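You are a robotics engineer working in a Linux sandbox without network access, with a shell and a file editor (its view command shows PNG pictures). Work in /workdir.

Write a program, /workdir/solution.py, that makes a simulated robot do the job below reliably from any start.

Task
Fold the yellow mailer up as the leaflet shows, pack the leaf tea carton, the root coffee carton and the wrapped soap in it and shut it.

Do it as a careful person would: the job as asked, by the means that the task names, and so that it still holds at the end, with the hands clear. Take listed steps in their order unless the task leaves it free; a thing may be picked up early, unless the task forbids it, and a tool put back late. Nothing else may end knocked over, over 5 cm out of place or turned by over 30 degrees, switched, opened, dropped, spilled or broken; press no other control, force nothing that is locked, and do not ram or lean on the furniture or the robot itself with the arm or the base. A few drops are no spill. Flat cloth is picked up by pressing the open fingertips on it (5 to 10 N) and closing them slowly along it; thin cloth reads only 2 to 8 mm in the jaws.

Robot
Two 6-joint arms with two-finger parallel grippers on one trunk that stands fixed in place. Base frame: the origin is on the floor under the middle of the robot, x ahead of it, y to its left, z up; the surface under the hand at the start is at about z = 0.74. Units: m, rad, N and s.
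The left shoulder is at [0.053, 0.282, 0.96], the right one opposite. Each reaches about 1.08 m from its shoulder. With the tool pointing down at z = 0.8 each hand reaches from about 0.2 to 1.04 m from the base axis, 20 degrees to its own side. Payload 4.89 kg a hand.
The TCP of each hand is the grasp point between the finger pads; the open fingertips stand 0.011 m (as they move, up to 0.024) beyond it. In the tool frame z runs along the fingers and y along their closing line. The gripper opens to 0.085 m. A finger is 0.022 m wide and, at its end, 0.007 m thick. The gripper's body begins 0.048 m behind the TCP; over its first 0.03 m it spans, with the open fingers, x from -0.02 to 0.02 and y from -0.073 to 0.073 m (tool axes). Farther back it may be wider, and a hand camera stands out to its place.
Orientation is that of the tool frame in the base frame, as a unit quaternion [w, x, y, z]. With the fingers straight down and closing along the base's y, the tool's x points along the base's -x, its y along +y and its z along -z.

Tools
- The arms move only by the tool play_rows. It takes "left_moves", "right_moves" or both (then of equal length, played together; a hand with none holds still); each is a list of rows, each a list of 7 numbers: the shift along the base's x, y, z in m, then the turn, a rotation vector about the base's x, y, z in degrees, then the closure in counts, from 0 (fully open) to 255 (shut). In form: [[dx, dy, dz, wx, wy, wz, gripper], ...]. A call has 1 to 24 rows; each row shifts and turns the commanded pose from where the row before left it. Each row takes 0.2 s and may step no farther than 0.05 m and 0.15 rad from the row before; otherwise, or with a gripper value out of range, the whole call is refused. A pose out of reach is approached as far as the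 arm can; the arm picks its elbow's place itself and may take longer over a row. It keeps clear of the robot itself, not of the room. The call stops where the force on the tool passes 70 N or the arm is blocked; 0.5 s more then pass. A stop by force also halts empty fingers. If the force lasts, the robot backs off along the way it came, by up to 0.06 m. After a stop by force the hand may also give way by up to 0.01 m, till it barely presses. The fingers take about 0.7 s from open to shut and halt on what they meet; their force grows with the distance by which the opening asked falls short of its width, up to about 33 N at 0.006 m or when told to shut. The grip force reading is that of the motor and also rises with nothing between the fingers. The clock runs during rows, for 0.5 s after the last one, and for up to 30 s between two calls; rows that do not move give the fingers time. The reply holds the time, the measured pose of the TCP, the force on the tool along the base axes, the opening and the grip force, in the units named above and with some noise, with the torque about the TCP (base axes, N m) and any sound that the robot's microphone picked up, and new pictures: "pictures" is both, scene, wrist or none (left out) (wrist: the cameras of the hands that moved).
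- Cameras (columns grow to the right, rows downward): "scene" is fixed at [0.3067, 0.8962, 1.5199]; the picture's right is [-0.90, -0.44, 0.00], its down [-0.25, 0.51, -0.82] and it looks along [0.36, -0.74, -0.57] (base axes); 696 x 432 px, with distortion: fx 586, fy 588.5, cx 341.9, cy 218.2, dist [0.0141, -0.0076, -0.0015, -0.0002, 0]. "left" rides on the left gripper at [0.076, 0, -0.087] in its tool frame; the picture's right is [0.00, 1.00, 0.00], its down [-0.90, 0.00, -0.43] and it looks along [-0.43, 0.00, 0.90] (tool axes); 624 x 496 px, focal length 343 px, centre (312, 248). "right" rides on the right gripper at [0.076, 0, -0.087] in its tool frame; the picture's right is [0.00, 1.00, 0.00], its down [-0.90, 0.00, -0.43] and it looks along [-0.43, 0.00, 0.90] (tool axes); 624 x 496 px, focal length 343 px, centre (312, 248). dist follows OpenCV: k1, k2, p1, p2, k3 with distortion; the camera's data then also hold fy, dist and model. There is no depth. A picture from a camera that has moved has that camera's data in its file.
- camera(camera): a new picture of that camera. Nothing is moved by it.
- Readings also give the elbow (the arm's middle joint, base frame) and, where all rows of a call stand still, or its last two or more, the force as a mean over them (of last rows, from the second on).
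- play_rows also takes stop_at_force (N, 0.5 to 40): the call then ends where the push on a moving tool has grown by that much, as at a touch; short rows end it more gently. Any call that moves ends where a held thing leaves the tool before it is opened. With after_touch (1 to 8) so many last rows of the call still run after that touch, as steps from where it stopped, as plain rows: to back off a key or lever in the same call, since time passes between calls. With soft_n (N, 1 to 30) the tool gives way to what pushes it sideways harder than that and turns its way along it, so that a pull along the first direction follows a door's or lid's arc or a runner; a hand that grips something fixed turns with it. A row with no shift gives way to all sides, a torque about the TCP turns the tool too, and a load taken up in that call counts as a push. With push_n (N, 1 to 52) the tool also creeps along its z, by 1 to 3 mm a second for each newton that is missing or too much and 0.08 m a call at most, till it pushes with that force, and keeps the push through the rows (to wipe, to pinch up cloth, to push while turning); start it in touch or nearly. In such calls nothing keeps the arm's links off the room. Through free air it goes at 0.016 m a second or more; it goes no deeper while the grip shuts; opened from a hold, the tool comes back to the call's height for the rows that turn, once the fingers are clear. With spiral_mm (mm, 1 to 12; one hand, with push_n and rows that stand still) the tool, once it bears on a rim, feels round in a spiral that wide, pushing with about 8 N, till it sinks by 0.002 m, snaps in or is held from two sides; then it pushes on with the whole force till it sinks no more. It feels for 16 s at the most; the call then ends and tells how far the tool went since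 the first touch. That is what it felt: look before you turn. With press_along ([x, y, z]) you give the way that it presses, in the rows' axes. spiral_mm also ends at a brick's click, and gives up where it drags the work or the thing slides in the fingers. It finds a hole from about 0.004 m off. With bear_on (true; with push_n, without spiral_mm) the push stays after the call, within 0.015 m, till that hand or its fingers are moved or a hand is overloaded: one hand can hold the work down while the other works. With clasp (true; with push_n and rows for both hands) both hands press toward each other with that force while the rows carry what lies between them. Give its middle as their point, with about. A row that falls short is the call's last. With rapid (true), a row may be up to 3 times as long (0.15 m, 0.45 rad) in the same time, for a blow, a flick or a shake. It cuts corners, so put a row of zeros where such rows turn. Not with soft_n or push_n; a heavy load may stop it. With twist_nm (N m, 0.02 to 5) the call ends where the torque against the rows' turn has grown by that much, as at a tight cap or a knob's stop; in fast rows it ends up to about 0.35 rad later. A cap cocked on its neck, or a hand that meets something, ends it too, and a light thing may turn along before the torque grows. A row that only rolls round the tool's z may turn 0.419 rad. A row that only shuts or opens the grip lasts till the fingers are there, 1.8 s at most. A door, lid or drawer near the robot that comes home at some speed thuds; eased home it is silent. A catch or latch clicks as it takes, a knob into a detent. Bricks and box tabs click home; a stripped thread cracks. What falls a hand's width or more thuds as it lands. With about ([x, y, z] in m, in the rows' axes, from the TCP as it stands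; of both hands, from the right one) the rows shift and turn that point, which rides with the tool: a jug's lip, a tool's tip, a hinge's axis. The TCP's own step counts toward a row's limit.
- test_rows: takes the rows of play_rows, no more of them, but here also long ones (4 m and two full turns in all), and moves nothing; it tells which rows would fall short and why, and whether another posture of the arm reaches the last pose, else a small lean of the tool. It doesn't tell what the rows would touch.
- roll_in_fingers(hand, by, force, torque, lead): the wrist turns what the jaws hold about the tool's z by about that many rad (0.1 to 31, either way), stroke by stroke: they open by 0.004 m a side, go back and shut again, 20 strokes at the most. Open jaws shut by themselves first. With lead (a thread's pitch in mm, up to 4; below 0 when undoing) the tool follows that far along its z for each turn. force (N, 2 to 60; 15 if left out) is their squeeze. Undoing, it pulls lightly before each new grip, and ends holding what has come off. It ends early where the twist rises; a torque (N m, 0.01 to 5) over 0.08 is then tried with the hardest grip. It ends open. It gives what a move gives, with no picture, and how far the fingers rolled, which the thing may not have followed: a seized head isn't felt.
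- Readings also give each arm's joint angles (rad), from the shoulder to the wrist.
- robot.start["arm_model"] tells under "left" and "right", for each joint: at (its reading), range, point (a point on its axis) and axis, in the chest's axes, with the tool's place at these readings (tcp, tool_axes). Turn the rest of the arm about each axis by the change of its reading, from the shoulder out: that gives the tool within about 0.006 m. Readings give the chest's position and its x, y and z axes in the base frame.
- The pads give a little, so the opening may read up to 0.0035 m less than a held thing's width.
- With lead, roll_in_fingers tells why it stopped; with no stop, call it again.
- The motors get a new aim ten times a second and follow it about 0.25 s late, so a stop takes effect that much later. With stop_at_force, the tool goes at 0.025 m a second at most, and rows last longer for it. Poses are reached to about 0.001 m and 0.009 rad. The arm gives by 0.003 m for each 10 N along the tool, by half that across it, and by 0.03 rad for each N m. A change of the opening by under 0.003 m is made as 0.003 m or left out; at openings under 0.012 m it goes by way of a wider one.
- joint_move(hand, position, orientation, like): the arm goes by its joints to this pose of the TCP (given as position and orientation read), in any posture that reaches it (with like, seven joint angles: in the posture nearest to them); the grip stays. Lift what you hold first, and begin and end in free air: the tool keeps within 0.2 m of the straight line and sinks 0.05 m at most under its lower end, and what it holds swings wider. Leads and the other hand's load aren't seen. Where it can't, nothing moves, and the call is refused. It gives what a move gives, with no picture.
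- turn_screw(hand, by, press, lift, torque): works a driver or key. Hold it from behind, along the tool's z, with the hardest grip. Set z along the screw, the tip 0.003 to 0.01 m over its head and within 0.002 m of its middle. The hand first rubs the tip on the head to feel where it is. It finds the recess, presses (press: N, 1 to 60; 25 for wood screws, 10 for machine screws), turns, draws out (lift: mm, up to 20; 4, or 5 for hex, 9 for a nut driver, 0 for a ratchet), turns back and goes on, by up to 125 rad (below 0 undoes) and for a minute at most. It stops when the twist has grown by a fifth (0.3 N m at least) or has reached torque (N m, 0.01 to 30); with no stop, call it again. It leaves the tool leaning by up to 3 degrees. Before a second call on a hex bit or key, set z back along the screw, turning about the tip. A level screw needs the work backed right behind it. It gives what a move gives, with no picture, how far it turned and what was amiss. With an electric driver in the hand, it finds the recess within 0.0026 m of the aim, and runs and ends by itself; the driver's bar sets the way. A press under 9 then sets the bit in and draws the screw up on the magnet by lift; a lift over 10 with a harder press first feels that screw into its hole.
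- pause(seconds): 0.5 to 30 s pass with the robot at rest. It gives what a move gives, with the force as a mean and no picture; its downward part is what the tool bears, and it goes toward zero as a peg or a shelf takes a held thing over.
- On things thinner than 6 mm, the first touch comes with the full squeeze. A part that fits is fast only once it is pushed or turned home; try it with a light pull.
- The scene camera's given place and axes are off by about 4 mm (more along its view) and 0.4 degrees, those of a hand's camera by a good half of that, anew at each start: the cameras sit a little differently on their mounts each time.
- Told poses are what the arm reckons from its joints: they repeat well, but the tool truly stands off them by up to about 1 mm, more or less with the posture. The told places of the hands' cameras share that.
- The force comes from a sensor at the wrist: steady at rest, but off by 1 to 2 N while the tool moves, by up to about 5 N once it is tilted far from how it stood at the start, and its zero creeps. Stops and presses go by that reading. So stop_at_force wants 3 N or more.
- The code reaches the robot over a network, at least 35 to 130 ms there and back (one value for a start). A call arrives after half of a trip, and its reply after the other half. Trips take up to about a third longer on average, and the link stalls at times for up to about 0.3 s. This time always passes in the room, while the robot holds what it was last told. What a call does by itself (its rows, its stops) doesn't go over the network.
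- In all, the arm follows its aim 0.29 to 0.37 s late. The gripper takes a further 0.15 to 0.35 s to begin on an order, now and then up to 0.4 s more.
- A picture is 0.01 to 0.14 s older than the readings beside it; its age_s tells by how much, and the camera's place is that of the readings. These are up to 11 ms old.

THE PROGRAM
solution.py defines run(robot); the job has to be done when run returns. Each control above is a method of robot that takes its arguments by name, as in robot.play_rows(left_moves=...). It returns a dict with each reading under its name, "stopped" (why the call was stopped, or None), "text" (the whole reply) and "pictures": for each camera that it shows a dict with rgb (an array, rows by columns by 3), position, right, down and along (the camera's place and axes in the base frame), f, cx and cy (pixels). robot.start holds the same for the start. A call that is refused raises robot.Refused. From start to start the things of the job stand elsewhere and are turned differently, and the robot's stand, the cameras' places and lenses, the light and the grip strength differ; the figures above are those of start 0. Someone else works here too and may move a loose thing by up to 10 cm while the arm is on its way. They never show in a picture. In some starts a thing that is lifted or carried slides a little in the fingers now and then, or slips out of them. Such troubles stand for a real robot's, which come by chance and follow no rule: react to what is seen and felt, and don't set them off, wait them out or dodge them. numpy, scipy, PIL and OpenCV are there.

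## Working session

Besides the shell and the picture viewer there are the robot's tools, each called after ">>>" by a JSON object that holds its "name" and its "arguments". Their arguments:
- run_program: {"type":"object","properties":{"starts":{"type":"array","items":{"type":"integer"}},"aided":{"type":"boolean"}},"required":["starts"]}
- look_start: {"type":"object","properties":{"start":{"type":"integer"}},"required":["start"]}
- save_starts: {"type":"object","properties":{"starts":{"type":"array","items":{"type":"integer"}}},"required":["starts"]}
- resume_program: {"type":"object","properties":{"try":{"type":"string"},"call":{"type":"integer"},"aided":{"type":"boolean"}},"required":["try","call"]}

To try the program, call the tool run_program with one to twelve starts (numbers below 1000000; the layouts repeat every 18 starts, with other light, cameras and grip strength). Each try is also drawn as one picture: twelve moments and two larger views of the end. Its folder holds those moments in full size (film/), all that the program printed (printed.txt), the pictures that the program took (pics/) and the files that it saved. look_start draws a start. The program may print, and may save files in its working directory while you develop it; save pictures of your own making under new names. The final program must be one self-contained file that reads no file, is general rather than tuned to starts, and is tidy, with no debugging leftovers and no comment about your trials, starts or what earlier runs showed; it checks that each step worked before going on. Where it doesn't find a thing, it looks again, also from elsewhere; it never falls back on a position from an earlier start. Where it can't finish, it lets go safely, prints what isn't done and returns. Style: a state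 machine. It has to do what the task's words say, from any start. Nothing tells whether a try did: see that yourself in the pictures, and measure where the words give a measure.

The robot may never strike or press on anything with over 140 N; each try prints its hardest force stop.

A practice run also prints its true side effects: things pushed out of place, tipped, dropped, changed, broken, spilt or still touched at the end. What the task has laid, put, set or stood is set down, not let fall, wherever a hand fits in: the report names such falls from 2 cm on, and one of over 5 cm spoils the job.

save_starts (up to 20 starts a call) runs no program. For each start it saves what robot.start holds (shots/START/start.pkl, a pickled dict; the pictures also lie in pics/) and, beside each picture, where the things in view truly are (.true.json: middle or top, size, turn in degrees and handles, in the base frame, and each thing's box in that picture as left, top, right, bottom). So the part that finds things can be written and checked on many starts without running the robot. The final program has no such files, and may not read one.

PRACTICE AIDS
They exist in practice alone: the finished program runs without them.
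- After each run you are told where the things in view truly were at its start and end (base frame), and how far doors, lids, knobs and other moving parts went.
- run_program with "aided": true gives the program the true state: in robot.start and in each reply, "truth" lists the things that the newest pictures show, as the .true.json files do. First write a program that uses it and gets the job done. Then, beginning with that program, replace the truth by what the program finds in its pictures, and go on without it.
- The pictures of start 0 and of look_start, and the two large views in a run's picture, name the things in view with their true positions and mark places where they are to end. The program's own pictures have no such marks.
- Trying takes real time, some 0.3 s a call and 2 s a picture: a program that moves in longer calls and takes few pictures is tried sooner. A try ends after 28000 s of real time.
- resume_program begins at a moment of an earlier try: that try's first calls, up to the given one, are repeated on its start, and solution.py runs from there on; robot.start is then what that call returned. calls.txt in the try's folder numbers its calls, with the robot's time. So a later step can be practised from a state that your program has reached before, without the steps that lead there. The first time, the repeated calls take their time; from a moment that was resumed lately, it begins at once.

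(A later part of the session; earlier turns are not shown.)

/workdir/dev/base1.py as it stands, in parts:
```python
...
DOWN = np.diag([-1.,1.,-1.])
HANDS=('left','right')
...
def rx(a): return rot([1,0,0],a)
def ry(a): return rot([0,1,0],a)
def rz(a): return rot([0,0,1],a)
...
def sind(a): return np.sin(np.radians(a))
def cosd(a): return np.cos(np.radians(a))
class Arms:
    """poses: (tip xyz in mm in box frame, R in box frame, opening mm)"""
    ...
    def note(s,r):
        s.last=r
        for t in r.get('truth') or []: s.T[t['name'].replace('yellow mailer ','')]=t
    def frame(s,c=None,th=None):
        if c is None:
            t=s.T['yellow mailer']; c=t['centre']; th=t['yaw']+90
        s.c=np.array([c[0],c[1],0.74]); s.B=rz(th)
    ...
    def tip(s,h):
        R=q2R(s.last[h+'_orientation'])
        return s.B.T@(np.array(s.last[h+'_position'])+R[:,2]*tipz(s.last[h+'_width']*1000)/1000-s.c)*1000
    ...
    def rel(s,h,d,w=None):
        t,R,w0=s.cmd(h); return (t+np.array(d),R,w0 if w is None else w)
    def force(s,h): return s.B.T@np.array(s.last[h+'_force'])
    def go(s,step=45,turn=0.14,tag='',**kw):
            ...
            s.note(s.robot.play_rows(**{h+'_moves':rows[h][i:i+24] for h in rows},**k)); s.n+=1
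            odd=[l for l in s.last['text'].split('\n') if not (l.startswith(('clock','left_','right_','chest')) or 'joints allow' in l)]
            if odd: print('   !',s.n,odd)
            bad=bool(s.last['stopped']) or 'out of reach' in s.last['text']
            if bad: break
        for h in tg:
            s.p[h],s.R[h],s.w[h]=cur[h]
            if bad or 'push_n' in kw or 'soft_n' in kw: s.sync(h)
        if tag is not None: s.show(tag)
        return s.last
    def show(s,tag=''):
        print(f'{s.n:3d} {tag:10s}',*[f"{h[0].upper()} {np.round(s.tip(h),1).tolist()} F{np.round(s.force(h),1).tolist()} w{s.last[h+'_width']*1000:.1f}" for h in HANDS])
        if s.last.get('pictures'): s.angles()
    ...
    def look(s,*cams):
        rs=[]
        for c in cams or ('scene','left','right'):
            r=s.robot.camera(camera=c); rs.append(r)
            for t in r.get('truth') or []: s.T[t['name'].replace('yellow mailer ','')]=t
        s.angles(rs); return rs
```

>>> {"name": "resume_program", "arguments": {"try": "runs/009_start0", "call": 8, "aided": true}}

```text
start 0: the program ran to its end; ended at 146 s after 24 calls; force stops 0; side effects: gift box is still touched; picture: runs/010_start0/film.png
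truly, at the start (base frame, m): yellow mailer middle [0.706, -0.007, 0.741], turned -101.0 degrees; leaf tea carton middle [0.751, 0.276, 0.75], turned 69.0 degrees; yellow mailer inside top [0.71, -0.007, 0.743], turned -101.0 degrees; root coffee carton middle [0.77, -0.295, 0.75], turned -79.0 degrees; wrapped soap middle [0.885, -0.233, 0.749], turned 38.0 degrees; yellow mailer right inner wall middle [0.667, -0.199, 0.741], turned to 0.0 degrees (shut 90.0, open 0.0); yellow mailer left inner wall middle [0.745, 0.186, 0.741], turned to 0.0 degrees (shut 90.0, open 0.0); yellow mailer left front ear middle [0.648, 0.126, 0.741], turned to -0.0 degrees (shut 90.0, open 0.0); yellow mailer left wall top middle [0.739, 0.153, 0.741], turned to 0.0 degrees (shut 90.0, open 0.0); yellow mailer right wall top middle [0.674, -0.166, 0.741], turned to 0.0 degrees (shut 90.0, open 0.0); crank knob middle [0.722, -0.475, 0.754], turned -90.0 degrees; yellow mailer left outer wall middle [0.732, 0.12, 0.741], turned to -0.0 degrees (shut 90.0, open 0.0); yellow mailer right outer wall middle [0.68, -0.133, 0.741], turned to -0.0 degrees (shut 90.0, open 0.0); yellow mailer right front ear middle [0.601, -0.106, 0.741], turned to -0.0 degrees (shut 90.0, open 0.0); yellow mailer right back ear middle [0.764, -0.139, 0.741], turned to 0.0 degrees (shut 90.0, open 0.0); mill drawer middle [0.703, -0.555, 0.758], turned -90.0 degrees
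truly, at the end (base frame, m): yellow mailer middle [0.718, -0.005, 0.741], turned -94.0 degrees; leaf tea carton middle [0.751, 0.276, 0.75], turned 69.0 degrees; yellow mailer inside top [0.722, -0.005, 0.743], turned -94.0 degrees; root coffee carton middle [0.77, -0.295, 0.75], turned -79.0 degrees; wrapped soap middle [0.885, -0.233, 0.749], turned 38.0 degrees; yellow mailer front wall middle [0.651, 0.0, 0.769], turned to 63.5 degrees (shut 90.0, open 0.0); yellow mailer back wall middle [0.803, -0.01, 0.742], turned to 0.0 degrees (shut 90.0, open 0.0); yellow mailer left front ear middle [0.659, 0.118, 0.768], turned to 0.0 degrees (shut 90.0, open 0.0); yellow mailer right front ear middle [0.644, -0.119, 0.768], turned to 0.0 degrees (shut 90.0, open 0.0); yellow mailer left outer wall middle [0.727, 0.124, 0.742], turned to 0.2 degrees (shut 90.0, open 0.0); yellow mailer left back ear middle [0.809, 0.108, 0.742], turned to 0.1 degrees (shut 90.0, open 0.0); yellow mailer right outer wall middle [0.71, -0.133, 0.742], turned to 0.1 degrees (shut 90.0, open 0.0); yellow mailer left wall top middle [0.729, 0.158, 0.742], turned to 0.0 degrees (shut 90.0, open 0.0); yellow mailer left inner wall middle [0.731, 0.191, 0.742], turned to 0.0 degrees (shut 90.0, open 0.0); yellow mailer right wall top middle [0.708, -0.167, 0.742], turned to -0.0 degrees (shut 90.0, open 0.0); yellow mailer lid middle [0.886, -0.015, 0.742], turned to -0.0 degrees (shut 90.0, open 0.0)
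truly, parts that move: yellow mailer right inner wall turns from 90 (shut) to 0 (open) degrees: 0 at the start, 0 to 0 on the way, -0 at the end; yellow mailer left inner wall turns from 90 (shut) to 0 (open) degrees: 0 at the start, 0 to 0 on the way, 0 at the end; yellow mailer left front ear turns from 90 (shut) to 0 (open) degrees: -0 at the start, -0 to -0 on the way, 0 at the end; yellow mailer left wall top turns from 90 (shut) to 0 (open) degrees: 0 at the start, 0 to 0 on the way, 0 at the end; yellow mailer right wall top turns from 90 (shut) to 0 (open) degrees: 0 at the start, 0 to 0 on the way, -0 at the end; yellow mailer left outer wall turns from 90 (shut) to 0 (open) degrees: -0 at the start, -0 to 0.2 on the way, 0.2 at the end; yellow mailer right outer wall turns from 90 (shut) to 0 (open) degrees: -0 at the start, -0 to 0.2 on the way, 0.1 at the end; yellow mailer right front ear turns from 90 (shut) to 0 (open) degrees: -0 at the start, -0 to -0 on the way, 0 at the end
  1 held0      L [-9.4, 3.0, 5.0] F[14.6, 4.9, 22.9] w0.0 R [-40.0, -24.5, 40.4] F[-22.7, -3.3, 20.4] w0.0
       ([0.717, -0.005, 0.741], -96.0, 0) FW=110
       ([0.717, -0.005, 0.741], -96.0, 0) FW=55
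  3 held0      L [-9.3, 3.1, 4.9] F[15.9, 5.1, 23.0] w0.0 R [-40.0, -24.9, 37.6] F[-21.9, -2.6, 13.6] w0.0
       ([0.719, -0.005, 0.741], -95.0, 0) FW=109
       ([0.718, -0.004, 0.741], -95.0, 0) FW=58
  5 held5      L [-9.5, 3.1, 4.9] F[14.5, 4.2, 23.4] w0.0 R [-40.0, -24.5, 37.8] F[-22.1, -2.2, 12.6] w0.0
       ([0.719, -0.004, 0.741], -94.0, 0) FW=109
       ([0.719, -0.004, 0.741], -94.0, 0) FW=63
  7 held10     L [-9.3, 3.1, 4.8] F[14.4, 4.5, 23.2] w0.0 R [-39.6, -24.4, 37.8] F[-22.5, -3.3, 11.7] w0.0
       ([0.719, -0.004, 0.741], -94.0, 0) FW=109
       ([0.719, -0.004, 0.741], -94.0, 0) FW=63
  9 held30     L [-9.0, 2.9, 4.8] F[15.2, 3.7, 23.3] w0.0 R [-39.1, -24.6, 38.0] F[-21.4, -2.9, 11.3] w0.0
       ([0.719, -0.005, 0.741], -94.0, 0) FW=109
       ([0.719, -0.005, 0.741], -94.0, 0) FW=64
 11 held30     L [-9.1, 2.8, 4.8] F[15.2, 3.1, 23.7] w0.0 R [-39.1, -24.9, 38.0] F[-20.6, -3.2, 12.1] w0.0
       ([0.719, -0.005, 0.741], -94.0, 0) FW=109
       ([0.719, -0.005, 0.741], -94.0, 0) FW=64
       ([0.718, -0.005, 0.741], -94.0, 0) FW=64
```

```bash
cd /workdir; cat runs/009_start0/calls.txt
```

```text
1 2.6 s play_rows
2 4.5 s play_rows
3 6.5 s play_rows
4 7.9 s play_rows
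5 9.5 s play_rows
6 11.2 s play_rows
7 12.8 s play_rows
8 14.5 s play_rows
9 16.0 s play_rows
10 20.6 s play_rows
11 31.2 s pause
12 32.4 s play_rows
13 34.3 s play_rows
14 49.9 s pause
15 49.9 s camera
16 54.2 s play_rows
17 58.2 s play_rows
18 60.3 s play_rows
19 65.2 s play_rows
20 68.0 s play_rows
```

```bash
cd /workdir
cat > dev/ops1.py <<'EOF'
SIDE={'left':1,'right':-1}; OTHER={'left':'right','right':'left'}
UP=np.array([0,0,1.])
def V(*a): return np.array(a,float)
def locate(A,*cams):
    rs=A.look(*cams)
    T={t['name'].replace('yellow mailer ',''):t for r in rs for t in r['truth']}
    ref={'front wall':(-54,0),'back wall':(54,0),'left outer wall':(0,98.3),'right outer wall':(0,-98.3)}
    a=[(0,0)];b=[T['yellow mailer']['centre'][:2]]
    for n,p in ref.items():
        if n in T: a.append(p); b.append(T[n]['pivot'][:2])
    for h,s in SIDE.items():
        if h+' inner wall' in T and abs(T[h+' inner wall']['handles'][0][2]-0.7415)<0.002: a.append((0,s*218.4)); b.append(T[h+' inner wall']['handles'][0][:2])
    a=np.array(a)/1000;b=np.array(b); th0=T['yellow mailer']['yaw']+90
    da=a-a.mean(0);db=b-b.mean(0)
    th=np.degrees(np.arctan2((da[:,0]*db[:,1]-da[:,1]*db[:,0]).sum(),(da*db).sum())) if len(a)>1 else th0
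    th=np.clip(th,th0-.5,th0+.5)
    A.frame(b.mean(0)-rz(th)[:2,:2]@a.mean(0),th)
def press(A,h,xy,R,w,force=32):
    low=3+11*abs(R[2,0])+(w/2+7)*abs(R[2,1])
    A.go(**{h:(V(*xy,low+6),R,w)},tag=None)
    A.go(**{h:(V(*xy,low-4),R,w)},step=4,tag='pre')
    for i in range(4):
        f=A.force(h)[2]
        if f>force-4: break
        A.go(**{h:A.rel(h,[0,0,-min(8,(force-f)/3)])},step=4,tag='press')
def edge_lift(A,h,hinge,out,edge,n,R,half,to,push,shrink=0,pics=None):
    """hinge: point on hinge; out: unit vector from hinge to edge; edge: contact point; n: outward edge normal"""
    tilt=11*abs(R[2,0])+7*abs(R[2,1])
    corner=-11*np.sign(round(R[2,0],2))*R[:,0]-7*np.sign(round(R[2,1],2))*R[:,1]
    off=n*half-corner
    A.go(**{h:(edge+off+7*n+5*UP,R,0)},tag=None); f0=A.force(h)
    A.go(**{h:(edge+off+7*n-0.5*UP,R,0)},step=3,tag='down')
    d=2
    for i in range(6):
        A.go(**{h:(edge+off-d*n-0.5*UP,R,0)},step=3,tag=f'in{d:.1f}')
        f=(A.force(h)-f0)@n
        if f>push-1: break
        d+=np.clip((push-f)/2.5,1,2.5)
    L=(edge-hinge)@out
    def arc(a): 
        r=L-shrink*a/to; dd=d*(n@out)
        return (edge+off-d*n-0.5*UP+out*((r-dd)*cosd(a)-L+dd)+UP*(r-dd*min(1,a/45))*sind(a),R,0)
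    da=np.degrees(3/L); aa=np.arange(da,to+da/2,da)
    for part in np.array_split(aa,4):
        A.go(**{h:[arc(a) for a in part]},tag=f'arc{part[-1]:.0f}',**({'pictures':pics} if pics else {}))
EOF
cat dev/base1.py dev/ops1.py > solution.py; cat >> solution.py <<'EOF'
def run(robot):
    A=Arms(robot); locate(A,'scene')
    h='left'; s=SIDE[h]; o=OTHER[h]
    RH=ry(-45)@DOWN
    n=V(0.949,0.316*s,0); R=rz(18.4*s)@rx(-35*s)@DOWN
    A.go(**{o:([-30,-20*s,60],RH,85),h:([225,115*s,60],R,0)})
    press(A,o,(-30,-20*s),RH,85)
    edge_lift(A,h,V(54,0,0),V(1,0,0),V(209,100*s,0),n,R,11,45,5,pics='wrist')
    A.note(robot.pause(seconds=2))
    A.go(**{h:A.rel(h,[25,25*s,25])},pictures='both')
EOF
```

```text
(no output)
```

>>> {"name": "run_program", "arguments": {"starts": [10], "aided": true}}

```text
start 10: the program ran to its end; ended at 34 s after 21 calls; force stops 0; side effects: gift box is still touched; picture: runs/011_start10/film.png
truly, at the start (base frame, m): yellow mailer middle [0.772, 0.152, 0.741], turned -85.0 degrees; leaf tea carton middle [0.992, 0.375, 0.75], turned 24.0 degrees; yellow mailer inside top [0.776, 0.153, 0.743], turned -85.0 degrees; root coffee carton middle [0.789, -0.168, 0.75], turned -173.0 degrees; wrapped soap middle [0.947, -0.05, 0.749], turned -126.0 degrees; yellow mailer left front ear middle [0.679, 0.263, 0.741], turned to -0.0 degrees (shut 90.0, open 0.0); crank knob middle [0.772, -0.325, 0.754], turned -90.0 degrees; yellow mailer left wall top middle [0.758, 0.315, 0.741], turned to 0.0 degrees (shut 90.0, open 0.0); yellow mailer left outer wall middle [0.761, 0.281, 0.741], turned to -0.0 degrees (shut 90.0, open 0.0); yellow mailer left inner wall middle [0.755, 0.348, 0.741], turned to 0.0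 degrees (shut 90.0, open 0.0); yellow mailer front wall middle [0.688, 0.145, 0.741], turned to 0.0 degrees (shut 90.0, open 0.0); mill drawer middle [0.753, -0.405, 0.758], turned -90.0 degrees; yellow mailer right inner wall middle [0.789, -0.043, 0.741], turned to 0.0 degrees (shut 90.0, open 0.0); yellow mailer left back ear middle [0.844, 0.278, 0.741], turned to 0.0 degrees (shut 90.0, open 0.0); knurled nut middle [0.862, -0.325, 0.748], turned -90.0 degrees; yellow mailer right front ear middle [0.699, 0.027, 0.741], turned to -0.0 degrees (shut 90.0, open 0.0)
truly, at the end (base frame, m): yellow mailer middle [0.772, 0.152, 0.741], turned -85.0 degrees; leaf tea carton middle [0.992, 0.375, 0.75], turned 24.0 degrees; yellow mailer inside top [0.776, 0.153, 0.743], turned -85.0 degrees; root coffee carton middle [0.789, -0.168, 0.75], turned -173.0 degrees; wrapped soap middle [0.947, -0.05, 0.749], turned -126.0 degrees; yellow mailer front wall middle [0.688, 0.145, 0.741], turned to 0.0 degrees (shut 90.0, open 0.0); yellow mailer right front ear middle [0.699, 0.027, 0.742], turned to 0.0 degrees (shut 90.0, open 0.0); yellow mailer right outer wall middle [0.783, 0.024, 0.741], turned to 0.0 degrees (shut 90.0, open 0.0); yellow mailer back wall middle [0.856, 0.16, 0.742], turned to 0.0 degrees (shut 90.0, open 0.0); yellow mailer left front ear middle [0.679, 0.264, 0.742], turned to 0.0 degrees (shut 90.0, open 0.0); yellow mailer right wall top middle [0.786, -0.01, 0.742], turned to -0.0 degrees (shut 90.0, open 0.0); yellow mailer left outer wall middle [0.761, 0.281, 0.742], turned to 0.0 degrees (shut 90.0, open 0.0); yellow mailer left lid wing middle [0.93, 0.276, 0.742], turned to -0.0 degrees (shut 90.0, open 0.0); yellow mailer right back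 ear middle [0.865, 0.041, 0.742], turned to 0.0 degrees (shut 90.0, open 0.0); yellow mailer right inner wall middle [0.789, -0.043, 0.742], turned to -0.0 degrees (shut 90.0, open 0.0); yellow mailer left back ear middle [0.844, 0.278, 0.742], turned to 0.0 degrees (shut 90.0, open 0.0)
truly, parts that move: yellow mailer left front ear turns from 90 (shut) to 0 (open) degrees: -0 at the start, -0 to -0 on the way, 0 at the end; yellow mailer left wall top turns from 90 (shut) to 0 (open) degrees: 0 at the start, 0 to 0 on the way, 0 at the end; yellow mailer left outer wall turns from 90 (shut) to 0 (open) degrees: -0 at the start, -0 to -0 on the way, 0 at the end; yellow mailer left inner wall turns from 90 (shut) to 0 (open) degrees: 0 at the start, 0 to 0 on the way, 0 at the end; yellow mailer front wall turns from 90 (shut) to 0 (open) degrees: 0 at the start, 0 to 0 on the way, 0 at the end; yellow mailer right inner wall turns from 90 (shut) to 0 (open) degrees: 0 at the start, 0 to 0 on the way, -0 at the end; yellow mailer left back ear turns from 90 (shut) to 0 (open) degrees: 0 at the start, 0 to 0 on the way, 0 at the end; yellow mailer right front ear turns from 90 (shut) to 0 (open) degrees: -0 at the start, -0 to -0 on the way, 0 at the end
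       ([0.772, 0.152, 0.741], -85.0, 0) 
  1            L [225.0, 115.7, 59.7] F[-0.5, 0.8, -1.1] w0.0 R [-29.9, -19.3, 60.8] F[-1.9, -2.0, 1.6] w85.2
  3 pre        L [224.7, 115.1, 60.0] F[-0.6, 1.4, -1.4] w0.0 R [-30.3, -19.9, 10.4] F[-1.6, -2.5, 7.3] w85.2
  4 press      L [224.4, 115.1, 60.6] F[-0.6, 1.4, -1.3] w0.0 R [-30.5, -19.8, 10.2] F[-3.9, -4.3, 20.5] w85.5
  5 press      L [224.3, 115.1, 60.8] F[-0.5, 1.2, -1.1] w0.0 R [-30.4, -19.7, 10.2] F[-4.7, -5.3, 27.2] w85.5
  6 press      L [224.2, 115.1, 60.9] F[-0.8, 1.5, -1.2] w0.0 R [-30.4, -19.7, 10.1] F[-5.1, -5.2, 29.5] w85.5
  8 down       L [228.2, 101.0, 4.2] F[-0.4, 1.0, -1.1] w0.0 R [-30.4, -19.7, 10.1] F[-5.2, -5.1, 29.3] w85.5
  9 in2.0      L [219.9, 98.1, 5.0] F[0.5, 1.5, 0.2] w0.0 R [-30.4, -19.6, 10.1] F[-5.7, -5.6, 29.6] w85.5
 10 in3.7      L [217.9, 97.7, 5.0] F[1.7, 1.5, 1.5] w0.0 R [-30.4, -19.6, 10.1] F[-4.8, -5.1, 29.4] w85.5
 11 in5.0      L [216.9, 97.1, 4.7] F[2.0, 1.6, 1.8] w0.0 R [-30.4, -19.6, 10.1] F[-4.9, -5.0, 29.2] w85.5
 12 in6.1      L [215.8, 97.0, 4.5] F[2.3, 1.6, 2.1] w0.0 R [-30.4, -19.6, 10.1] F[-4.8, -5.0, 29.3] w85.5
 13 in7.1      L [214.9, 96.8, 4.5] F[0.9, 1.9, 1.9] w0.0 R [-30.4, -19.6, 10.1] F[-5.1, -5.1, 29.5] w85.5
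 14 in8.7      L [213.5, 96.5, 4.7] F[2.0, 1.5, 1.8] w0.0 R [-30.4, -19.6, 10.1] F[-4.9, -5.0, 29.5] w85.5
 15 arc12      L [208.8, 95.7, 35.1] F[-0.3, 1.0, -2.0] w0.0 R [-30.4, -19.6, 10.1] F[-4.7, -4.9, 29.1] w85.5
       ([0.772, 0.152, 0.741], -85.0, 0) 
 16 arc23      L [200.0, 95.2, 63.0] F[-0.5, 1.0, -1.4] w0.0 R [-30.3, -19.6, 10.1] F[-4.6, -5.2, 29.4] w85.5
       ([0.772, 0.152, 0.741], -85.0, 0) 
 17 arc34      L [186.5, 95.1, 87.4] F[-0.0, 1.1, -1.7] w0.0 R [-30.3, -19.6, 10.1] F[-4.2, -4.6, 29.6] w85.5
       ([0.772, 0.152, 0.741], -85.0, 0) 
 18 arc45      L [168.7, 95.4, 107.6] F[0.4, 0.8, -1.7] w0.0 R [-30.3, -19.6, 10.1] F[-4.3, -4.6, 29.3] w85.5
       ([0.772, 0.152, 0.741], -85.0, 0) 
 19            L [193.0, 120.1, 132.8] F[-1.0, 0.8, -1.7] w0.0 R [-30.3, -19.5, 10.1] F[-4.9, -5.5, 29.6] w85.5
       ([0.772, 0.152, 0.741], -85.0, 0)
```

```bash
cd /workdir && cat dev/base1.py dev/ops1.py > solution.py; cat >> solution.py <<'EOF'
def run(robot):
    A=Arms(robot); A.frame([0.76,0.52],0)
    h='left'
    for name,R,w in [('0',DOWN,0)]+[(f'x{a}',rx(-a)@DOWN,0) for a in (10,20,30,40,50)]+[(f'y{a}',ry(-a)@DOWN,0) for a in (15,35)]+[('w20',DOWN,20),('w40',DOWN,40),('w85',DOWN,85),('w20x20',rx(-20)@DOWN,20),('w20x35',rx(-35)@DOWN,20)]:
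        low=11*abs(R[2,0])+(w/2+7)*abs(R[2,1])
        A.go(left=[(V(0,0,low+12),R,w),(V(0,0,low+5),R,w),(V(0,0,low+5),R,w)],tag=None); f0=A.force(h)[2]
        out=[]
        for d in (1,-0.5,-2,-3.5):
            A.go(left=(V(0,0,low+d),R,w),step=3,tag=None); out.append((round(A.tip(h)[2]-low,1),round(A.force(h)[2]-f0,1)))
        print(name,round(A.last['left_width']*1000,1),' '.join(f'{a}:{b}N' for a,b in out))
        A.go(left=A.rel(h,[0,0,15]),tag=None)
EOF
```

```text
(no output)
```

>>> {"name": "run_program", "arguments": {"starts": [10], "aided": true}}

```text
start 10: the program ran to its end; ended at 93 s after 78 calls; force stops 0; side effects: none; picture: runs/012_start10/film.png
truly, at the start (base frame, m): yellow mailer middle [0.772, 0.152, 0.741], turned -85.0 degrees; leaf tea carton middle [0.992, 0.375, 0.75], turned 24.0 degrees; yellow mailer inside top [0.776, 0.153, 0.743], turned -85.0 degrees; root coffee carton middle [0.789, -0.168, 0.75], turned -173.0 degrees; wrapped soap middle [0.947, -0.05, 0.749], turned -126.0 degrees; yellow mailer left front ear middle [0.679, 0.263, 0.741], turned to -0.0 degrees (shut 90.0, open 0.0); crank knob middle [0.772, -0.325, 0.754], turned -90.0 degrees; yellow mailer left wall top middle [0.758, 0.315, 0.741], turned to 0.0 degrees (shut 90.0, open 0.0); yellow mailer left outer wall middle [0.761, 0.281, 0.741], turned to -0.0 degrees (shut 90.0, open 0.0); yellow mailer left inner wall middle [0.755, 0.348, 0.741], turned to 0.0 degrees (shut 90.0, open 0.0); yellow mailer front wall middle [0.688, 0.145, 0.741], turned to 0.0 degrees (shut 90.0, open 0.0); mill drawer middle [0.753, -0.405, 0.758], turned -90.0 degrees; yellow mailer right inner wall middle [0.789, -0.043, 0.741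], turned to 0.0 degrees (shut 90.0, open 0.0); yellow mailer left back ear middle [0.844, 0.278, 0.741], turned to 0.0 degrees (shut 90.0, open 0.0); knurled nut middle [0.862, -0.325, 0.748], turned -90.0 degrees; yellow mailer right front ear middle [0.699, 0.027, 0.741], turned to -0.0 degrees (shut 90.0, open 0.0)
truly, at the end (base frame, m): yellow mailer middle [0.772, 0.152, 0.741], turned -85.0 degrees; leaf tea carton middle [0.992, 0.375, 0.75], turned 24.0 degrees; yellow mailer inside top [0.776, 0.153, 0.743], turned -85.0 degrees; root coffee carton middle [0.789, -0.168, 0.75], turned -173.0 degrees; wrapped soap middle [0.947, -0.05, 0.749], turned -126.0 degrees; yellow mailer left inner wall middle [0.755, 0.348, 0.741], turned to 0.0 degrees (shut 90.0, open 0.0); yellow mailer left wall top middle [0.758, 0.315, 0.741], turned to 0.0 degrees (shut 90.0, open 0.0); yellow mailer left outer wall middle [0.761, 0.281, 0.741], turned to -0.0 degrees (shut 90.0, open 0.0); yellow mailer left back ear middle [0.844, 0.278, 0.741], turned to 0.0 degrees (shut 90.0, open 0.0); yellow mailer left front ear middle [0.679, 0.263, 0.741], turned to -0.0 degrees (shut 90.0, open 0.0); yellow mailer left lid wing middle [0.929, 0.276, 0.741], turned to 0.0 degrees (shut 90.0, open 0.0); crank knob middle [0.772, -0.325, 0.754], turned -90.0 degrees; mill drawer middle [0.753, -0.405, 0.758], turned -90.0 degrees; yellow mailer right inner wall middle [0.789, -0.043, 0.741], turned to 0.0 degrees (shut 90.0, open 0.0); yellow mailer back wall middle [0.856, 0.16, 0.741], turned to -0.0 degrees (shut 90.0, open 0.0); yellow mailer front wall middle [0.688, 0.145, 0.741], turned to 0.0 degrees (shut 90.0, open 0.0)
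truly, parts that move: yellow mailer left front ear turns from 90 (shut) to 0 (open) degrees: -0 at the start, -0 to -0 on the way, -0 at the end; yellow mailer left wall top turns from 90 (shut) to 0 (open) degrees: 0 at the start, 0 to 0 on the way, 0 at the end; yellow mailer left outer wall turns from 90 (shut) to 0 (open) degrees: -0 at the start, -0 to -0 on the way, -0 at the end; yellow mailer left inner wall turns from 90 (shut) to 0 (open) degrees: 0 at the start, 0 to 0 on the way, 0 at the end; yellow mailer front wall turns from 90 (shut) to 0 (open) degrees: 0 at the start, 0 to 0 on the way, 0 at the end; yellow mailer right inner wall turns from 90 (shut) to 0 (open) degrees: 0 at the start, 0 to 0 on the way, 0 at the end; yellow mailer left back ear turns from 90 (shut) to 0 (open) degrees: 0 at the start, 0 to 0 on the way, 0 at the end; yellow mailer right front ear turns from 90 (shut) to 0 (open) degrees: -0 at the start, -0 to -0 on the way, -0 at the end
0 0.0 1.3:0.6N -0.8:0.4N -0.8:2.6N -0.8:7.3N
x10 0.0 1.3:-0.6N -0.8:-0.2N -1.3:1.4N -1.2:4.7N
x20 0.0 1.3:-0.1N -0.7:0.0N -1.4:0.8N -1.4:4.8N
x30 0.0 1.5:0.2N -0.4:0.1N -1.5:-0.1N -1.9:4.1N
x40 0.0 0.9:0.2N -0.0:0.1N -2.1:0.1N -2.2:2.8N
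x50 0.0 0.8:0.4N -0.2:0.1N -1.9:2.0N -1.9:5.9N
y15 0.0 1.1:-0.2N -0.2:-0.1N -0.6:3.1N -0.6:6.4N
y35 0.0 1.1:0.4N -0.5:0.3N -0.5:2.6N -0.5:6.4N
w20 19.5 1.1:-0.4N -0.3:-0.5N -0.6:3.2N -0.6:5.9N
w40 40.8 1.1:-0.6N -0.5:0.4N -0.4:2.6N -0.5:6.5N
w85 85.5 1.6:0.3N -0.0:1.2N -0.0:4.3N 0.0:6.9N
w20x20 20.1 1.1:0.0N -0.4:-0.1N -1.1:0.9N -1.2:4.2N
w20x35 20.1 1.2:0.0N 0.2:0.2N -1.5:2.0N -2.1:3.8N
```

```bash
cd /workdir
sed -i 's/^def tipz(w).*/def tipz(w): return 10.8+0.945*(57*np.sqrt(1-((w\/2-5.2)\/57)**2)-43.1)/' dev/base1.py
python3 - <<'EOF'
s=open('/workdir/dev/ops1.py').read()
i=s.index('def press')
s=s[:i]+'''def press(A,h,xy,R,w,force=32):
    low=3+11*abs(R[2,0])+(w/2+4.7)*abs(R[2,1])
    A.go(**{h:(V(*xy,low+6),R,w)},tag=None)
    A.go(**{h:(V(*xy,low-force/2.3),R,w)},step=5,tag='press')
def edge_lift(A,h,hinge,out,edge,n,R,half,to,push,shrink=0,pics=None,parts=3):
    corner=-11*np.sign(round(R[2,0],2))*R[:,0]-4.7*np.sign(round(R[2,1],2))*R[:,1]
    p=edge+n*half-corner
    A.go(**{h:(p+7*n+5*UP,R,0)},tag=None); f0=A.force(h)
    A.go(**{h:(p+7*n-3*UP,R,0)},step=3,tag='down')
    p[2]=A.tip(h)[2]-0.9
    d=1.5
    for i in range(6):
        A.go(**{h:(p-d*n,R,0)},step=3,tag=f'in{d:.1f}')
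        f=(A.force(h)-f0)@n
        if f>push-1: break
        d+=np.clip((push-f)/2.5,1,2.5)
    L=(edge-hinge)@out
    def arc(a): 
        r=L-shrink*a/to; dd=d*(n@out)
        return (p-d*n+out*((r-dd)*cosd(a)-L+dd)+UP*(r-dd)*sind(a),R,0)
    da=np.degrees(4/L); aa=np.arange(da,to+da/2,da)
    for part in np.array_split(aa,parts):
        A.go(**{h:[arc(a) for a in part]},tag=f'arc{part[-1]:.0f}',**({'pictures':pics} if pics else {}))
'''
open('/workdir/dev/ops1.py','w').write(s)
s=open('/workdir/dev/base1.py').read()
s=s.replace("if tag is not None: s.show(tag)","if tag is not None: s.show(tag,list(tg))").replace("def show(s,tag=''):","def show(s,tag='',HANDS=HANDS):")
open('/workdir/dev/base1.py','w').write(s)
EOF
cat dev/base1.py dev/ops1.py > solution.py; cat >> solution.py <<'EOF'
def run(robot):
    A=Arms(robot); locate(A,'scene')
    h='left'; s=SIDE[h]; o=OTHER[h]
    RH=ry(-45)@DOWN
    n=V(0.949,0.316*s,0); R=rz(18.4*s)@rx(-35*s)@DOWN
    A.go(**{o:([-30,-20*s,60],RH,85),h:([225,115*s,60],R,0)})
    press(A,o,(-30,-20*s),RH,85)
    edge_lift(A,h,V(54,0,0),V(1,0,0),V(209,100*s,0),n,R,11,45,5,pics='wrist')
    A.note(robot.pause(seconds=2))
    A.go(**{h:A.rel(h,[25,25*s,25])},pictures='both')
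EOF
```

```text
(no output)
```

>>> {"name": "run_program", "arguments": {"starts": [10], "aided": true}}

```text
start 10: the program ran to its end; ended at 23 s after 12 calls; force stops 0; side effects: gift box is still touched; picture: runs/013_start10/film.png
truly, at the start (base frame, m): yellow mailer middle [0.772, 0.152, 0.741], turned -85.0 degrees; leaf tea carton middle [0.992, 0.375, 0.75], turned 24.0 degrees; yellow mailer inside top [0.776, 0.153, 0.743], turned -85.0 degrees; root coffee carton middle [0.789, -0.168, 0.75], turned -173.0 degrees; wrapped soap middle [0.947, -0.05, 0.749], turned -126.0 degrees; yellow mailer left front ear middle [0.679, 0.263, 0.741], turned to -0.0 degrees (shut 90.0, open 0.0); crank knob middle [0.772, -0.325, 0.754], turned -90.0 degrees; yellow mailer left wall top middle [0.758, 0.315, 0.741], turned to 0.0 degrees (shut 90.0, open 0.0); yellow mailer left outer wall middle [0.761, 0.281, 0.741], turned to -0.0 degrees (shut 90.0, open 0.0); yellow mailer left inner wall middle [0.755, 0.348, 0.741], turned to 0.0 degrees (shut 90.0, open 0.0); yellow mailer front wall middle [0.688, 0.145, 0.741], turned to 0.0 degrees (shut 90.0, open 0.0); mill drawer middle [0.753, -0.405, 0.758], turned -90.0 degrees; yellow mailer right inner wall middle [0.789, -0.043, 0.741], turned to 0.0 degrees (shut 90.0, open 0.0); yellow mailer left back ear middle [0.844, 0.278, 0.741], turned to 0.0 degrees (shut 90.0, open 0.0); knurled nut middle [0.862, -0.325, 0.748], turned -90.0 degrees; yellow mailer right front ear middle [0.699, 0.027, 0.741], turned to -0.0 degrees (shut 90.0, open 0.0)
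truly, at the end (base frame, m): yellow mailer middle [0.772, 0.152, 0.741], turned -85.0 degrees; leaf tea carton middle [0.992, 0.375, 0.75], turned 24.0 degrees; yellow mailer inside top [0.776, 0.153, 0.743], turned -85.0 degrees; root coffee carton middle [0.789, -0.168, 0.75], turned -173.0 degrees; wrapped soap middle [0.947, -0.05, 0.749], turned -126.0 degrees; yellow mailer front wall middle [0.688, 0.145, 0.742], turned to 0.8 degrees (shut 90.0, open 0.0); yellow mailer right front ear middle [0.699, 0.027, 0.742], turned to 0.0 degrees (shut 90.0, open 0.0); yellow mailer right outer wall middle [0.783, 0.024, 0.742], turned to 0.0 degrees (shut 90.0, open 0.0); yellow mailer back wall middle [0.856, 0.16, 0.742], turned to 0.2 degrees (shut 90.0, open 0.0); yellow mailer left front ear middle [0.679, 0.264, 0.742], turned to 0.0 degrees (shut 90.0, open 0.0); yellow mailer right wall top middle [0.786, -0.01, 0.742], turned to -0.0 degrees (shut 90.0, open 0.0); yellow mailer left outer wall middle [0.761, 0.281, 0.742], turned to 0.0 degrees (shut 90.0, open 0.0); yellow mailer left lid wing middle [0.929, 0.276, 0.742], turned to 0.3 degrees (shut 90.0, open 0.0); yellow mailer right back ear middle [0.865, 0.041, 0.742], turned to -0.0 degrees (shut 90.0, open 0.0); yellow mailer right inner wall middle [0.789, -0.043, 0.742], turned to -0.0 degrees (shut 90.0, open 0.0); yellow mailer left back ear middle [0.844, 0.278, 0.742], turned to -0.0 degrees (shut 90.0, open 0.0)
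truly, parts that move: yellow mailer left front ear turns from 90 (shut) to 0 (open) degrees: -0 at the start, -0 to -0 on the way, 0 at the end; yellow mailer left wall top turns from 90 (shut) to 0 (open) degrees: 0 at the start, 0 to 0 on the way, 0 at the end; yellow mailer left outer wall turns from 90 (shut) to 0 (open) degrees: -0 at the start, -0 to -0 on the way, 0 at the end; yellow mailer left inner wall turns from 90 (shut) to 0 (open) degrees: 0 at the start, 0 to 0 on the way, 0 at the end; yellow mailer front wall turns from 90 (shut) to 0 (open) degrees: 0 at the start, 0 to 0.8 on the way, 0.8 at the end; yellow mailer right inner wall turns from 90 (shut) to 0 (open) degrees: 0 at the start, 0 to 0 on the way, -0 at the end; yellow mailer left back ear turns from 90 (shut) to 0 (open) degrees: 0 at the start, 0 to 0 on the way, -0 at the end; yellow mailer right front ear turns from 90 (shut) to 0 (open) degrees: -0 at the start, -0 to -0 on the way, 0 at the end
       ([0.772, 0.152, 0.741], -85.0, 0) 
  1            L [225.0, 115.4, 60.4] F[-0.6, 1.1, -1.3] w0.0 R [-30.0, -19.3, 60.7] F[-2.2, -1.8, 1.6] w85.2
  3 press      R [-30.1, -19.1, 10.2] F[-4.5, -4.9, 23.8] w85.5
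  5 down       L [226.9, 102.4, 2.4] F[0.4, 1.3, 2.6] w0.0
  6 in1.5      L [220.3, 100.8, 2.4] F[6.4, 2.8, -0.5] w0.0
  7 arc15      L [214.5, 100.7, 40.5] F[4.4, 2.7, -2.1] w0.0
       ([0.772, 0.152, 0.741], -85.0, 0) BW=9 LLW=5 L=7
  8 arc30      L [198.9, 99.8, 77.3] F[-0.5, 1.0, -1.7] w0.0
       ([0.772, 0.152, 0.741], -85.0, 0) FW=1 TF=1
  9 arc44      L [175.4, 99.8, 108.7] F[-0.1, 1.0, -1.8] w0.0
       ([0.772, 0.152, 0.741], -85.0, 0) FW=1
 10            L [199.7, 124.9, 133.1] F[-0.3, 0.9, -1.3] w0.0
       ([0.772, 0.152, 0.741], -85.0, 0) FW=1
```

```bash
cd /workdir && cat runs/013_start10/calls.txt; cat dev/base1.py dev/ops1.py > solution.py; cat >> solution.py <<'EOF'
def run(robot):
    A=Arms(robot); locate(A,'scene')
    h='left'; s=SIDE[h]; o=OTHER[h]
    RH=ry(-45)@DOWN
    n=V(0.949,0.316*s,0); R=rz(18.4*s)@rx(-35*s)@DOWN
    edge_lift(A,h,V(54,0,0),V(1,0,0),V(209,100*s,0),n,R,11,45,5,shrink=3,pics='wrist',parts=10)
EOF
```

```text
1 0.1 s camera
2 3.1 s play_rows
3 4.1 s play_rows
4 5.7 s play_rows
5 6.9 s play_rows
6 8.4 s play_rows
7 9.8 s play_rows
8 12.6 s play_rows
9 16.4 s play_rows
10 19.2 s play_rows
11 21.8 s pause
12 22.8 s play_rows
```

>>> {"name": "resume_program", "arguments": {"try": "runs/013_start10", "call": 4, "aided": true}}

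```text
start 10: the program ran to its end; ended at 25 s after 14 calls; force stops 0; side effects: gift box is still touched; picture: runs/014_start10/film.png
truly, at the start (base frame, m): yellow mailer middle [0.772, 0.152, 0.741], turned -85.0 degrees; leaf tea carton middle [0.992, 0.375, 0.75], turned 24.0 degrees; yellow mailer inside top [0.776, 0.153, 0.743], turned -85.0 degrees; root coffee carton middle [0.789, -0.168, 0.75], turned -173.0 degrees; wrapped soap middle [0.947, -0.05, 0.749], turned -126.0 degrees; yellow mailer left front ear middle [0.679, 0.263, 0.741], turned to -0.0 degrees (shut 90.0, open 0.0); crank knob middle [0.772, -0.325, 0.754], turned -90.0 degrees; yellow mailer left wall top middle [0.758, 0.315, 0.741], turned to 0.0 degrees (shut 90.0, open 0.0); yellow mailer left outer wall middle [0.761, 0.281, 0.741], turned to -0.0 degrees (shut 90.0, open 0.0); yellow mailer left inner wall middle [0.755, 0.348, 0.741], turned to 0.0 degrees (shut 90.0, open 0.0); yellow mailer front wall middle [0.688, 0.145, 0.741], turned to 0.0 degrees (shut 90.0, open 0.0); mill drawer middle [0.753, -0.405, 0.758], turned -90.0 degrees; yellow mailer right inner wall middle [0.789, -0.043, 0.741], turned to 0.0 degrees (shut 90.0, open 0.0); yellow mailer left back ear middle [0.844, 0.278, 0.741], turned to 0.0 degrees (shut 90.0, open 0.0); knurled nut middle [0.862, -0.325, 0.748], turned -90.0 degrees; yellow mailer right front ear middle [0.699, 0.027, 0.741], turned to -0.0 degrees (shut 90.0, open 0.0)
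truly, at the end (base frame, m): yellow mailer middle [0.772, 0.152, 0.741], turned -85.0 degrees; leaf tea carton middle [0.992, 0.375, 0.75], turned 24.0 degrees; yellow mailer inside top [0.776, 0.153, 0.743], turned -85.0 degrees; root coffee carton middle [0.789, -0.168, 0.75], turned -173.0 degrees; wrapped soap middle [0.947, -0.05, 0.749], turned -126.0 degrees; yellow mailer front wall middle [0.688, 0.145, 0.742], turned to 0.0 degrees (shut 90.0, open 0.0); yellow mailer right front ear middle [0.699, 0.027, 0.742], turned to 0.0 degrees (shut 90.0, open 0.0); yellow mailer right outer wall middle [0.783, 0.024, 0.742], turned to 0.0 degrees (shut 90.0, open 0.0); yellow mailer left lid wing middle [0.93, 0.276, 0.742], turned to 1.2 degrees (shut 90.0, open 0.0); yellow mailer back wall middle [0.856, 0.16, 0.742], turned to 0.1 degrees (shut 90.0, open 0.0); yellow mailer left front ear middle [0.679, 0.264, 0.742], turned to 0.0 degrees (shut 90.0, open 0.0); yellow mailer right wall top middle [0.786, -0.01, 0.742], turned to -0.0 degrees (shut 90.0, open 0.0); yellow mailer left back ear middle [0.844, 0.278, 0.742], turned to 0.0 degrees (shut 90.0, open 0.0); yellow mailer left outer wall middle [0.761, 0.281, 0.742], turned to 0.0 degrees (shut 90.0, open 0.0); yellow mailer right back ear middle [0.865, 0.041, 0.742], turned to 0.0 degrees (shut 90.0, open 0.0); yellow mailer lid middle [0.939, 0.167, 0.742], turned to -0.2 degrees (shut 90.0, open 0.0)
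truly, parts that move: yellow mailer left front ear turns from 90 (shut) to 0 (open) degrees: -0 at the start, -0 to -0 on the way, 0 at the end; yellow mailer left wall top turns from 90 (shut) to 0 (open) degrees: 0 at the start, 0 to 0 on the way, 0 at the end; yellow mailer left outer wall turns from 90 (shut) to 0 (open) degrees: -0 at the start, -0 to -0 on the way, 0 at the end; yellow mailer left inner wall turns from 90 (shut) to 0 (open) degrees: 0 at the start, 0 to 0 on the way, 0 at the end; yellow mailer front wall turns from 90 (shut) to 0 (open) degrees: 0 at the start, 0 to 0 on the way, 0 at the end; yellow mailer right inner wall turns from 90 (shut) to 0 (open) degrees: 0 at the start, 0 to 0 on the way, 0 at the end; yellow mailer left back ear turns from 90 (shut) to 0 (open) degrees: 0 at the start, 0 to 0 on the way, 0 at the end; yellow mailer right front ear turns from 90 (shut) to 0 (open) degrees: -0 at the start, -0 to -0 on the way, 0 at the end
       ([0.772, 0.152, 0.741], -85.0, 0) 
  2 down       L [227.3, 102.7, 2.4] F[-2.1, 1.2, 3.6] w0.0
  3 in1.5      L [220.5, 100.4, 2.5] F[4.3, 1.5, 0.6] w0.0
  4 arc4       L [219.9, 100.7, 12.5] F[5.9, 2.7, -2.0] w0.0
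       ([0.772, 0.152, 0.741], -85.0, 0) BW=2 LLW=1 L=2
  5 arc9       L [217.1, 100.0, 23.7] F[-0.1, 1.0, -1.4] w0.0
       ([0.772, 0.152, 0.741], -85.0, 0) LLW=1
  6 arc13      L [214.8, 99.8, 35.8] F[-0.2, 1.1, -1.8] w0.0
       ([0.772, 0.152, 0.741], -85.0, 0) LLW=1
  7 arc18      L [211.2, 99.8, 47.3] F[-0.3, 0.9, -1.8] w0.0
       ([0.772, 0.152, 0.741], -85.0, 0) LLW=1
  8 arc22      L [206.4, 99.9, 57.4] F[0.2, 0.9, -1.9] w0.0
       ([0.772, 0.152, 0.741], -85.0, 0) LLW=1
  9 arc27      L [202.0, 99.7, 68.4] F[-0.1, 0.6, -1.9] w0.0
       ([0.772, 0.152, 0.741], -85.0, 0) LLW=1
 10 arc31      L [196.3, 99.5, 78.7] F[0.4, 1.0, -1.9] w0.0
       ([0.772, 0.152, 0.741], -85.0, 0) LLW=1
 11 arc35      L [189.2, 99.8, 87.9] F[-0.1, 0.9, -1.7] w0.0
       ([0.772, 0.152, 0.741], -85.0, 0) LLW=1
 12 arc40      L [181.0, 99.8, 97.4] F[-0.3, 1.2, -1.4] w0.0
       ([0.772, 0.152, 0.741], -85.0, 0) LLW=1
 13 arc44      L [173.5, 99.8, 106.1] F[0.2, 1.5, -1.9] w0.0
       ([0.772, 0.152, 0.741], -85.0, 0) LLW=1
```

```bash
cd /workdir && sed -i 's/pics=None,parts=3):/pics=None,parts=3,ds=4):/; s/da=np.degrees(4\/L)/da=np.degrees(ds\/L)/' dev/ops1.py && cat dev/base1.py dev/ops1.py > solution.py; cat >> solution.py <<'EOF'
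def run(robot):
    A=Arms(robot); locate(A,'scene')
    h='left'; s=SIDE[h]; o=OTHER[h]
    n=V(0.949,0.316*s,0); R=rz(18.4*s)@rx(-35*s)@DOWN
    A.go(**{o:A.rel(o,[0,0,-5])})
    edge_lift(A,h,V(54,0,0),V(1,0,0),V(209,100*s,0),n,R,11,45,12,shrink=1,pics='wrist',parts=8,ds=2.5)
EOF
```

```text
(no output)
```

>>> {"name": "resume_program", "arguments": {"try": "runs/013_start10", "call": 4, "aided": true}}

```text
start 10: the program ran to its end; ended at 30 s after 15 calls; force stops 0; side effects: gift box is still touched; picture: runs/015_start10/film.png
truly, at the start (base frame, m): yellow mailer middle [0.772, 0.152, 0.741], turned -85.0 degrees; leaf tea carton middle [0.992, 0.375, 0.75], turned 24.0 degrees; yellow mailer inside top [0.776, 0.153, 0.743], turned -85.0 degrees; root coffee carton middle [0.789, -0.168, 0.75], turned -173.0 degrees; wrapped soap middle [0.947, -0.05, 0.749], turned -126.0 degrees; yellow mailer left front ear middle [0.679, 0.263, 0.741], turned to -0.0 degrees (shut 90.0, open 0.0); crank knob middle [0.772, -0.325, 0.754], turned -90.0 degrees; yellow mailer left wall top middle [0.758, 0.315, 0.741], turned to 0.0 degrees (shut 90.0, open 0.0); yellow mailer left outer wall middle [0.761, 0.281, 0.741], turned to -0.0 degrees (shut 90.0, open 0.0); yellow mailer left inner wall middle [0.755, 0.348, 0.741], turned to 0.0 degrees (shut 90.0, open 0.0); yellow mailer front wall middle [0.688, 0.145, 0.741], turned to 0.0 degrees (shut 90.0, open 0.0); mill drawer middle [0.753, -0.405, 0.758], turned -90.0 degrees; yellow mailer right inner wall middle [0.789, -0.043, 0.741], turned to 0.0 degrees (shut 90.0, open 0.0); yellow mailer left back ear middle [0.844, 0.278, 0.741], turned to 0.0 degrees (shut 90.0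, open 0.0); knurled nut middle [0.862, -0.325, 0.748], turned -90.0 degrees; yellow mailer right front ear middle [0.699, 0.027, 0.741], turned to -0.0 degrees (shut 90.0, open 0.0)
truly, at the end (base frame, m): yellow mailer middle [0.772, 0.153, 0.741], turned -85.0 degrees; leaf tea carton middle [0.992, 0.375, 0.75], turned 24.0 degrees; yellow mailer inside top [0.776, 0.153, 0.743], turned -85.0 degrees; root coffee carton middle [0.789, -0.168, 0.75], turned -173.0 degrees; wrapped soap middle [0.947, -0.05, 0.749], turned -126.0 degrees; yellow mailer front wall middle [0.688, 0.145, 0.742], turned to 0.2 degrees (shut 90.0, open 0.0); yellow mailer right front ear middle [0.699, 0.027, 0.742], turned to 0.0 degrees (shut 90.0, open 0.0); yellow mailer right outer wall middle [0.783, 0.024, 0.742], turned to 0.0 degrees (shut 90.0, open 0.0); yellow mailer left lid wing middle [0.929, 0.276, 0.742], turned to 0.2 degrees (shut 90.0, open 0.0); yellow mailer back wall middle [0.856, 0.16, 0.741], turned to -0.0 degrees (shut 90.0, open 0.0); yellow mailer left front ear middle [0.678, 0.263, 0.742], turned to 0.0 degrees (shut 90.0, open 0.0); yellow mailer right wall top middle [0.786, -0.01, 0.742], turned to -0.0 degrees (shut 90.0, open 0.0); yellow mailer left back ear middle [0.844, 0.278, 0.742], turned to 0.0 degrees (shut 90.0, open 0.0); yellow mailer left outer wall middle [0.76, 0.281, 0.742], turned to 0.0 degrees (shut 90.0, open 0.0); yellow mailer right back ear middle [0.865, 0.042, 0.742], turned to 0.0 degrees (shut 90.0, open 0.0); yellow mailer lid middle [0.938, 0.167, 0.742], turned to 0.5 degrees (shut 90.0, open 0.0)
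truly, parts that move: yellow mailer left front ear turns from 90 (shut) to 0 (open) degrees: -0 at the start, -0 to -0 on the way, 0 at the end; yellow mailer left wall top turns from 90 (shut) to 0 (open) degrees: 0 at the start, 0 to 0 on the way, 0 at the end; yellow mailer left outer wall turns from 90 (shut) to 0 (open) degrees: -0 at the start, -0 to -0 on the way, 0 at the end; yellow mailer left inner wall turns from 90 (shut) to 0 (open) degrees: 0 at the start, 0 to 0 on the way, 0 at the end; yellow mailer front wall turns from 90 (shut) to 0 (open) degrees: 0 at the start, 0 to 0.2 on the way, 0.2 at the end; yellow mailer right inner wall turns from 90 (shut) to 0 (open) degrees: 0 at the start, 0 to 0 on the way, 0 at the end; yellow mailer left back ear turns from 90 (shut) to 0 (open) degrees: 0 at the start, 0 to 0 on the way, 0 at the end; yellow mailer right front ear turns from 90 (shut) to 0 (open) degrees: -0 at the start, -0 to -0 on the way, 0 at the end
       ([0.772, 0.152, 0.741], -85.0, 0) 
  1            R [-29.7, -18.9, 10.2] F[-5.9, -5.9, 32.1] w85.5
  3 down       L [226.9, 102.3, 2.4] F[-1.3, 0.8, 3.8] w0.0
  4 in1.5      L [220.3, 100.4, 2.3] F[5.6, 1.8, 0.2] w0.0
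  5 in3.8      L [220.1, 100.6, 2.4] F[10.1, 3.1, -0.4] w0.0
  6 in4.8      L [220.0, 101.1, 2.5] F[12.6, 4.2, -0.9] w0.0
  7 arc6       L [218.4, 101.2, 19.4] F[10.3, 5.6, -1.2] w0.0
       ([0.772, 0.152, 0.741], -85.0, 0) BW=4 LLW=2 L=4
  8 arc12      L [215.8, 101.3, 34.1] F[10.6, 3.7, 0.0] w0.0
       ([0.772, 0.152, 0.741], -85.0, 0) BW=7 LLW=4 L=8
  9 arc18      L [211.7, 101.2, 48.0] F[9.1, 4.6, -0.6] w0.0
       ([0.771, 0.152, 0.741], -85.0, 0) BW=10 LLW=7 L=11
 10 arc23      L [203.5, 98.9, 59.2] F[-0.4, 1.2, -1.5] w0.0
       ([0.771, 0.153, 0.741], -85.0, 0) 
 11 arc29      L [197.4, 98.9, 71.8] F[-0.2, 0.8, -1.4] w0.0
       ([0.772, 0.153, 0.741], -85.0, 0) 
 12 arc34      L [189.8, 98.6, 84.5] F[-0.5, 0.9, -1.6] w0.0
       ([0.772, 0.153, 0.741], -85.0, 0) 
 13 arc40      L [181.0, 99.0, 96.2] F[0.3, 0.7, -1.5] w0.0
       ([0.772, 0.153, 0.741], -85.0, 0) 
 14 arc45      L [171.5, 99.3, 106.5] F[0.2, 0.6, -1.7] w0.0
       ([0.772, 0.153, 0.741], -85.0, 0)
```

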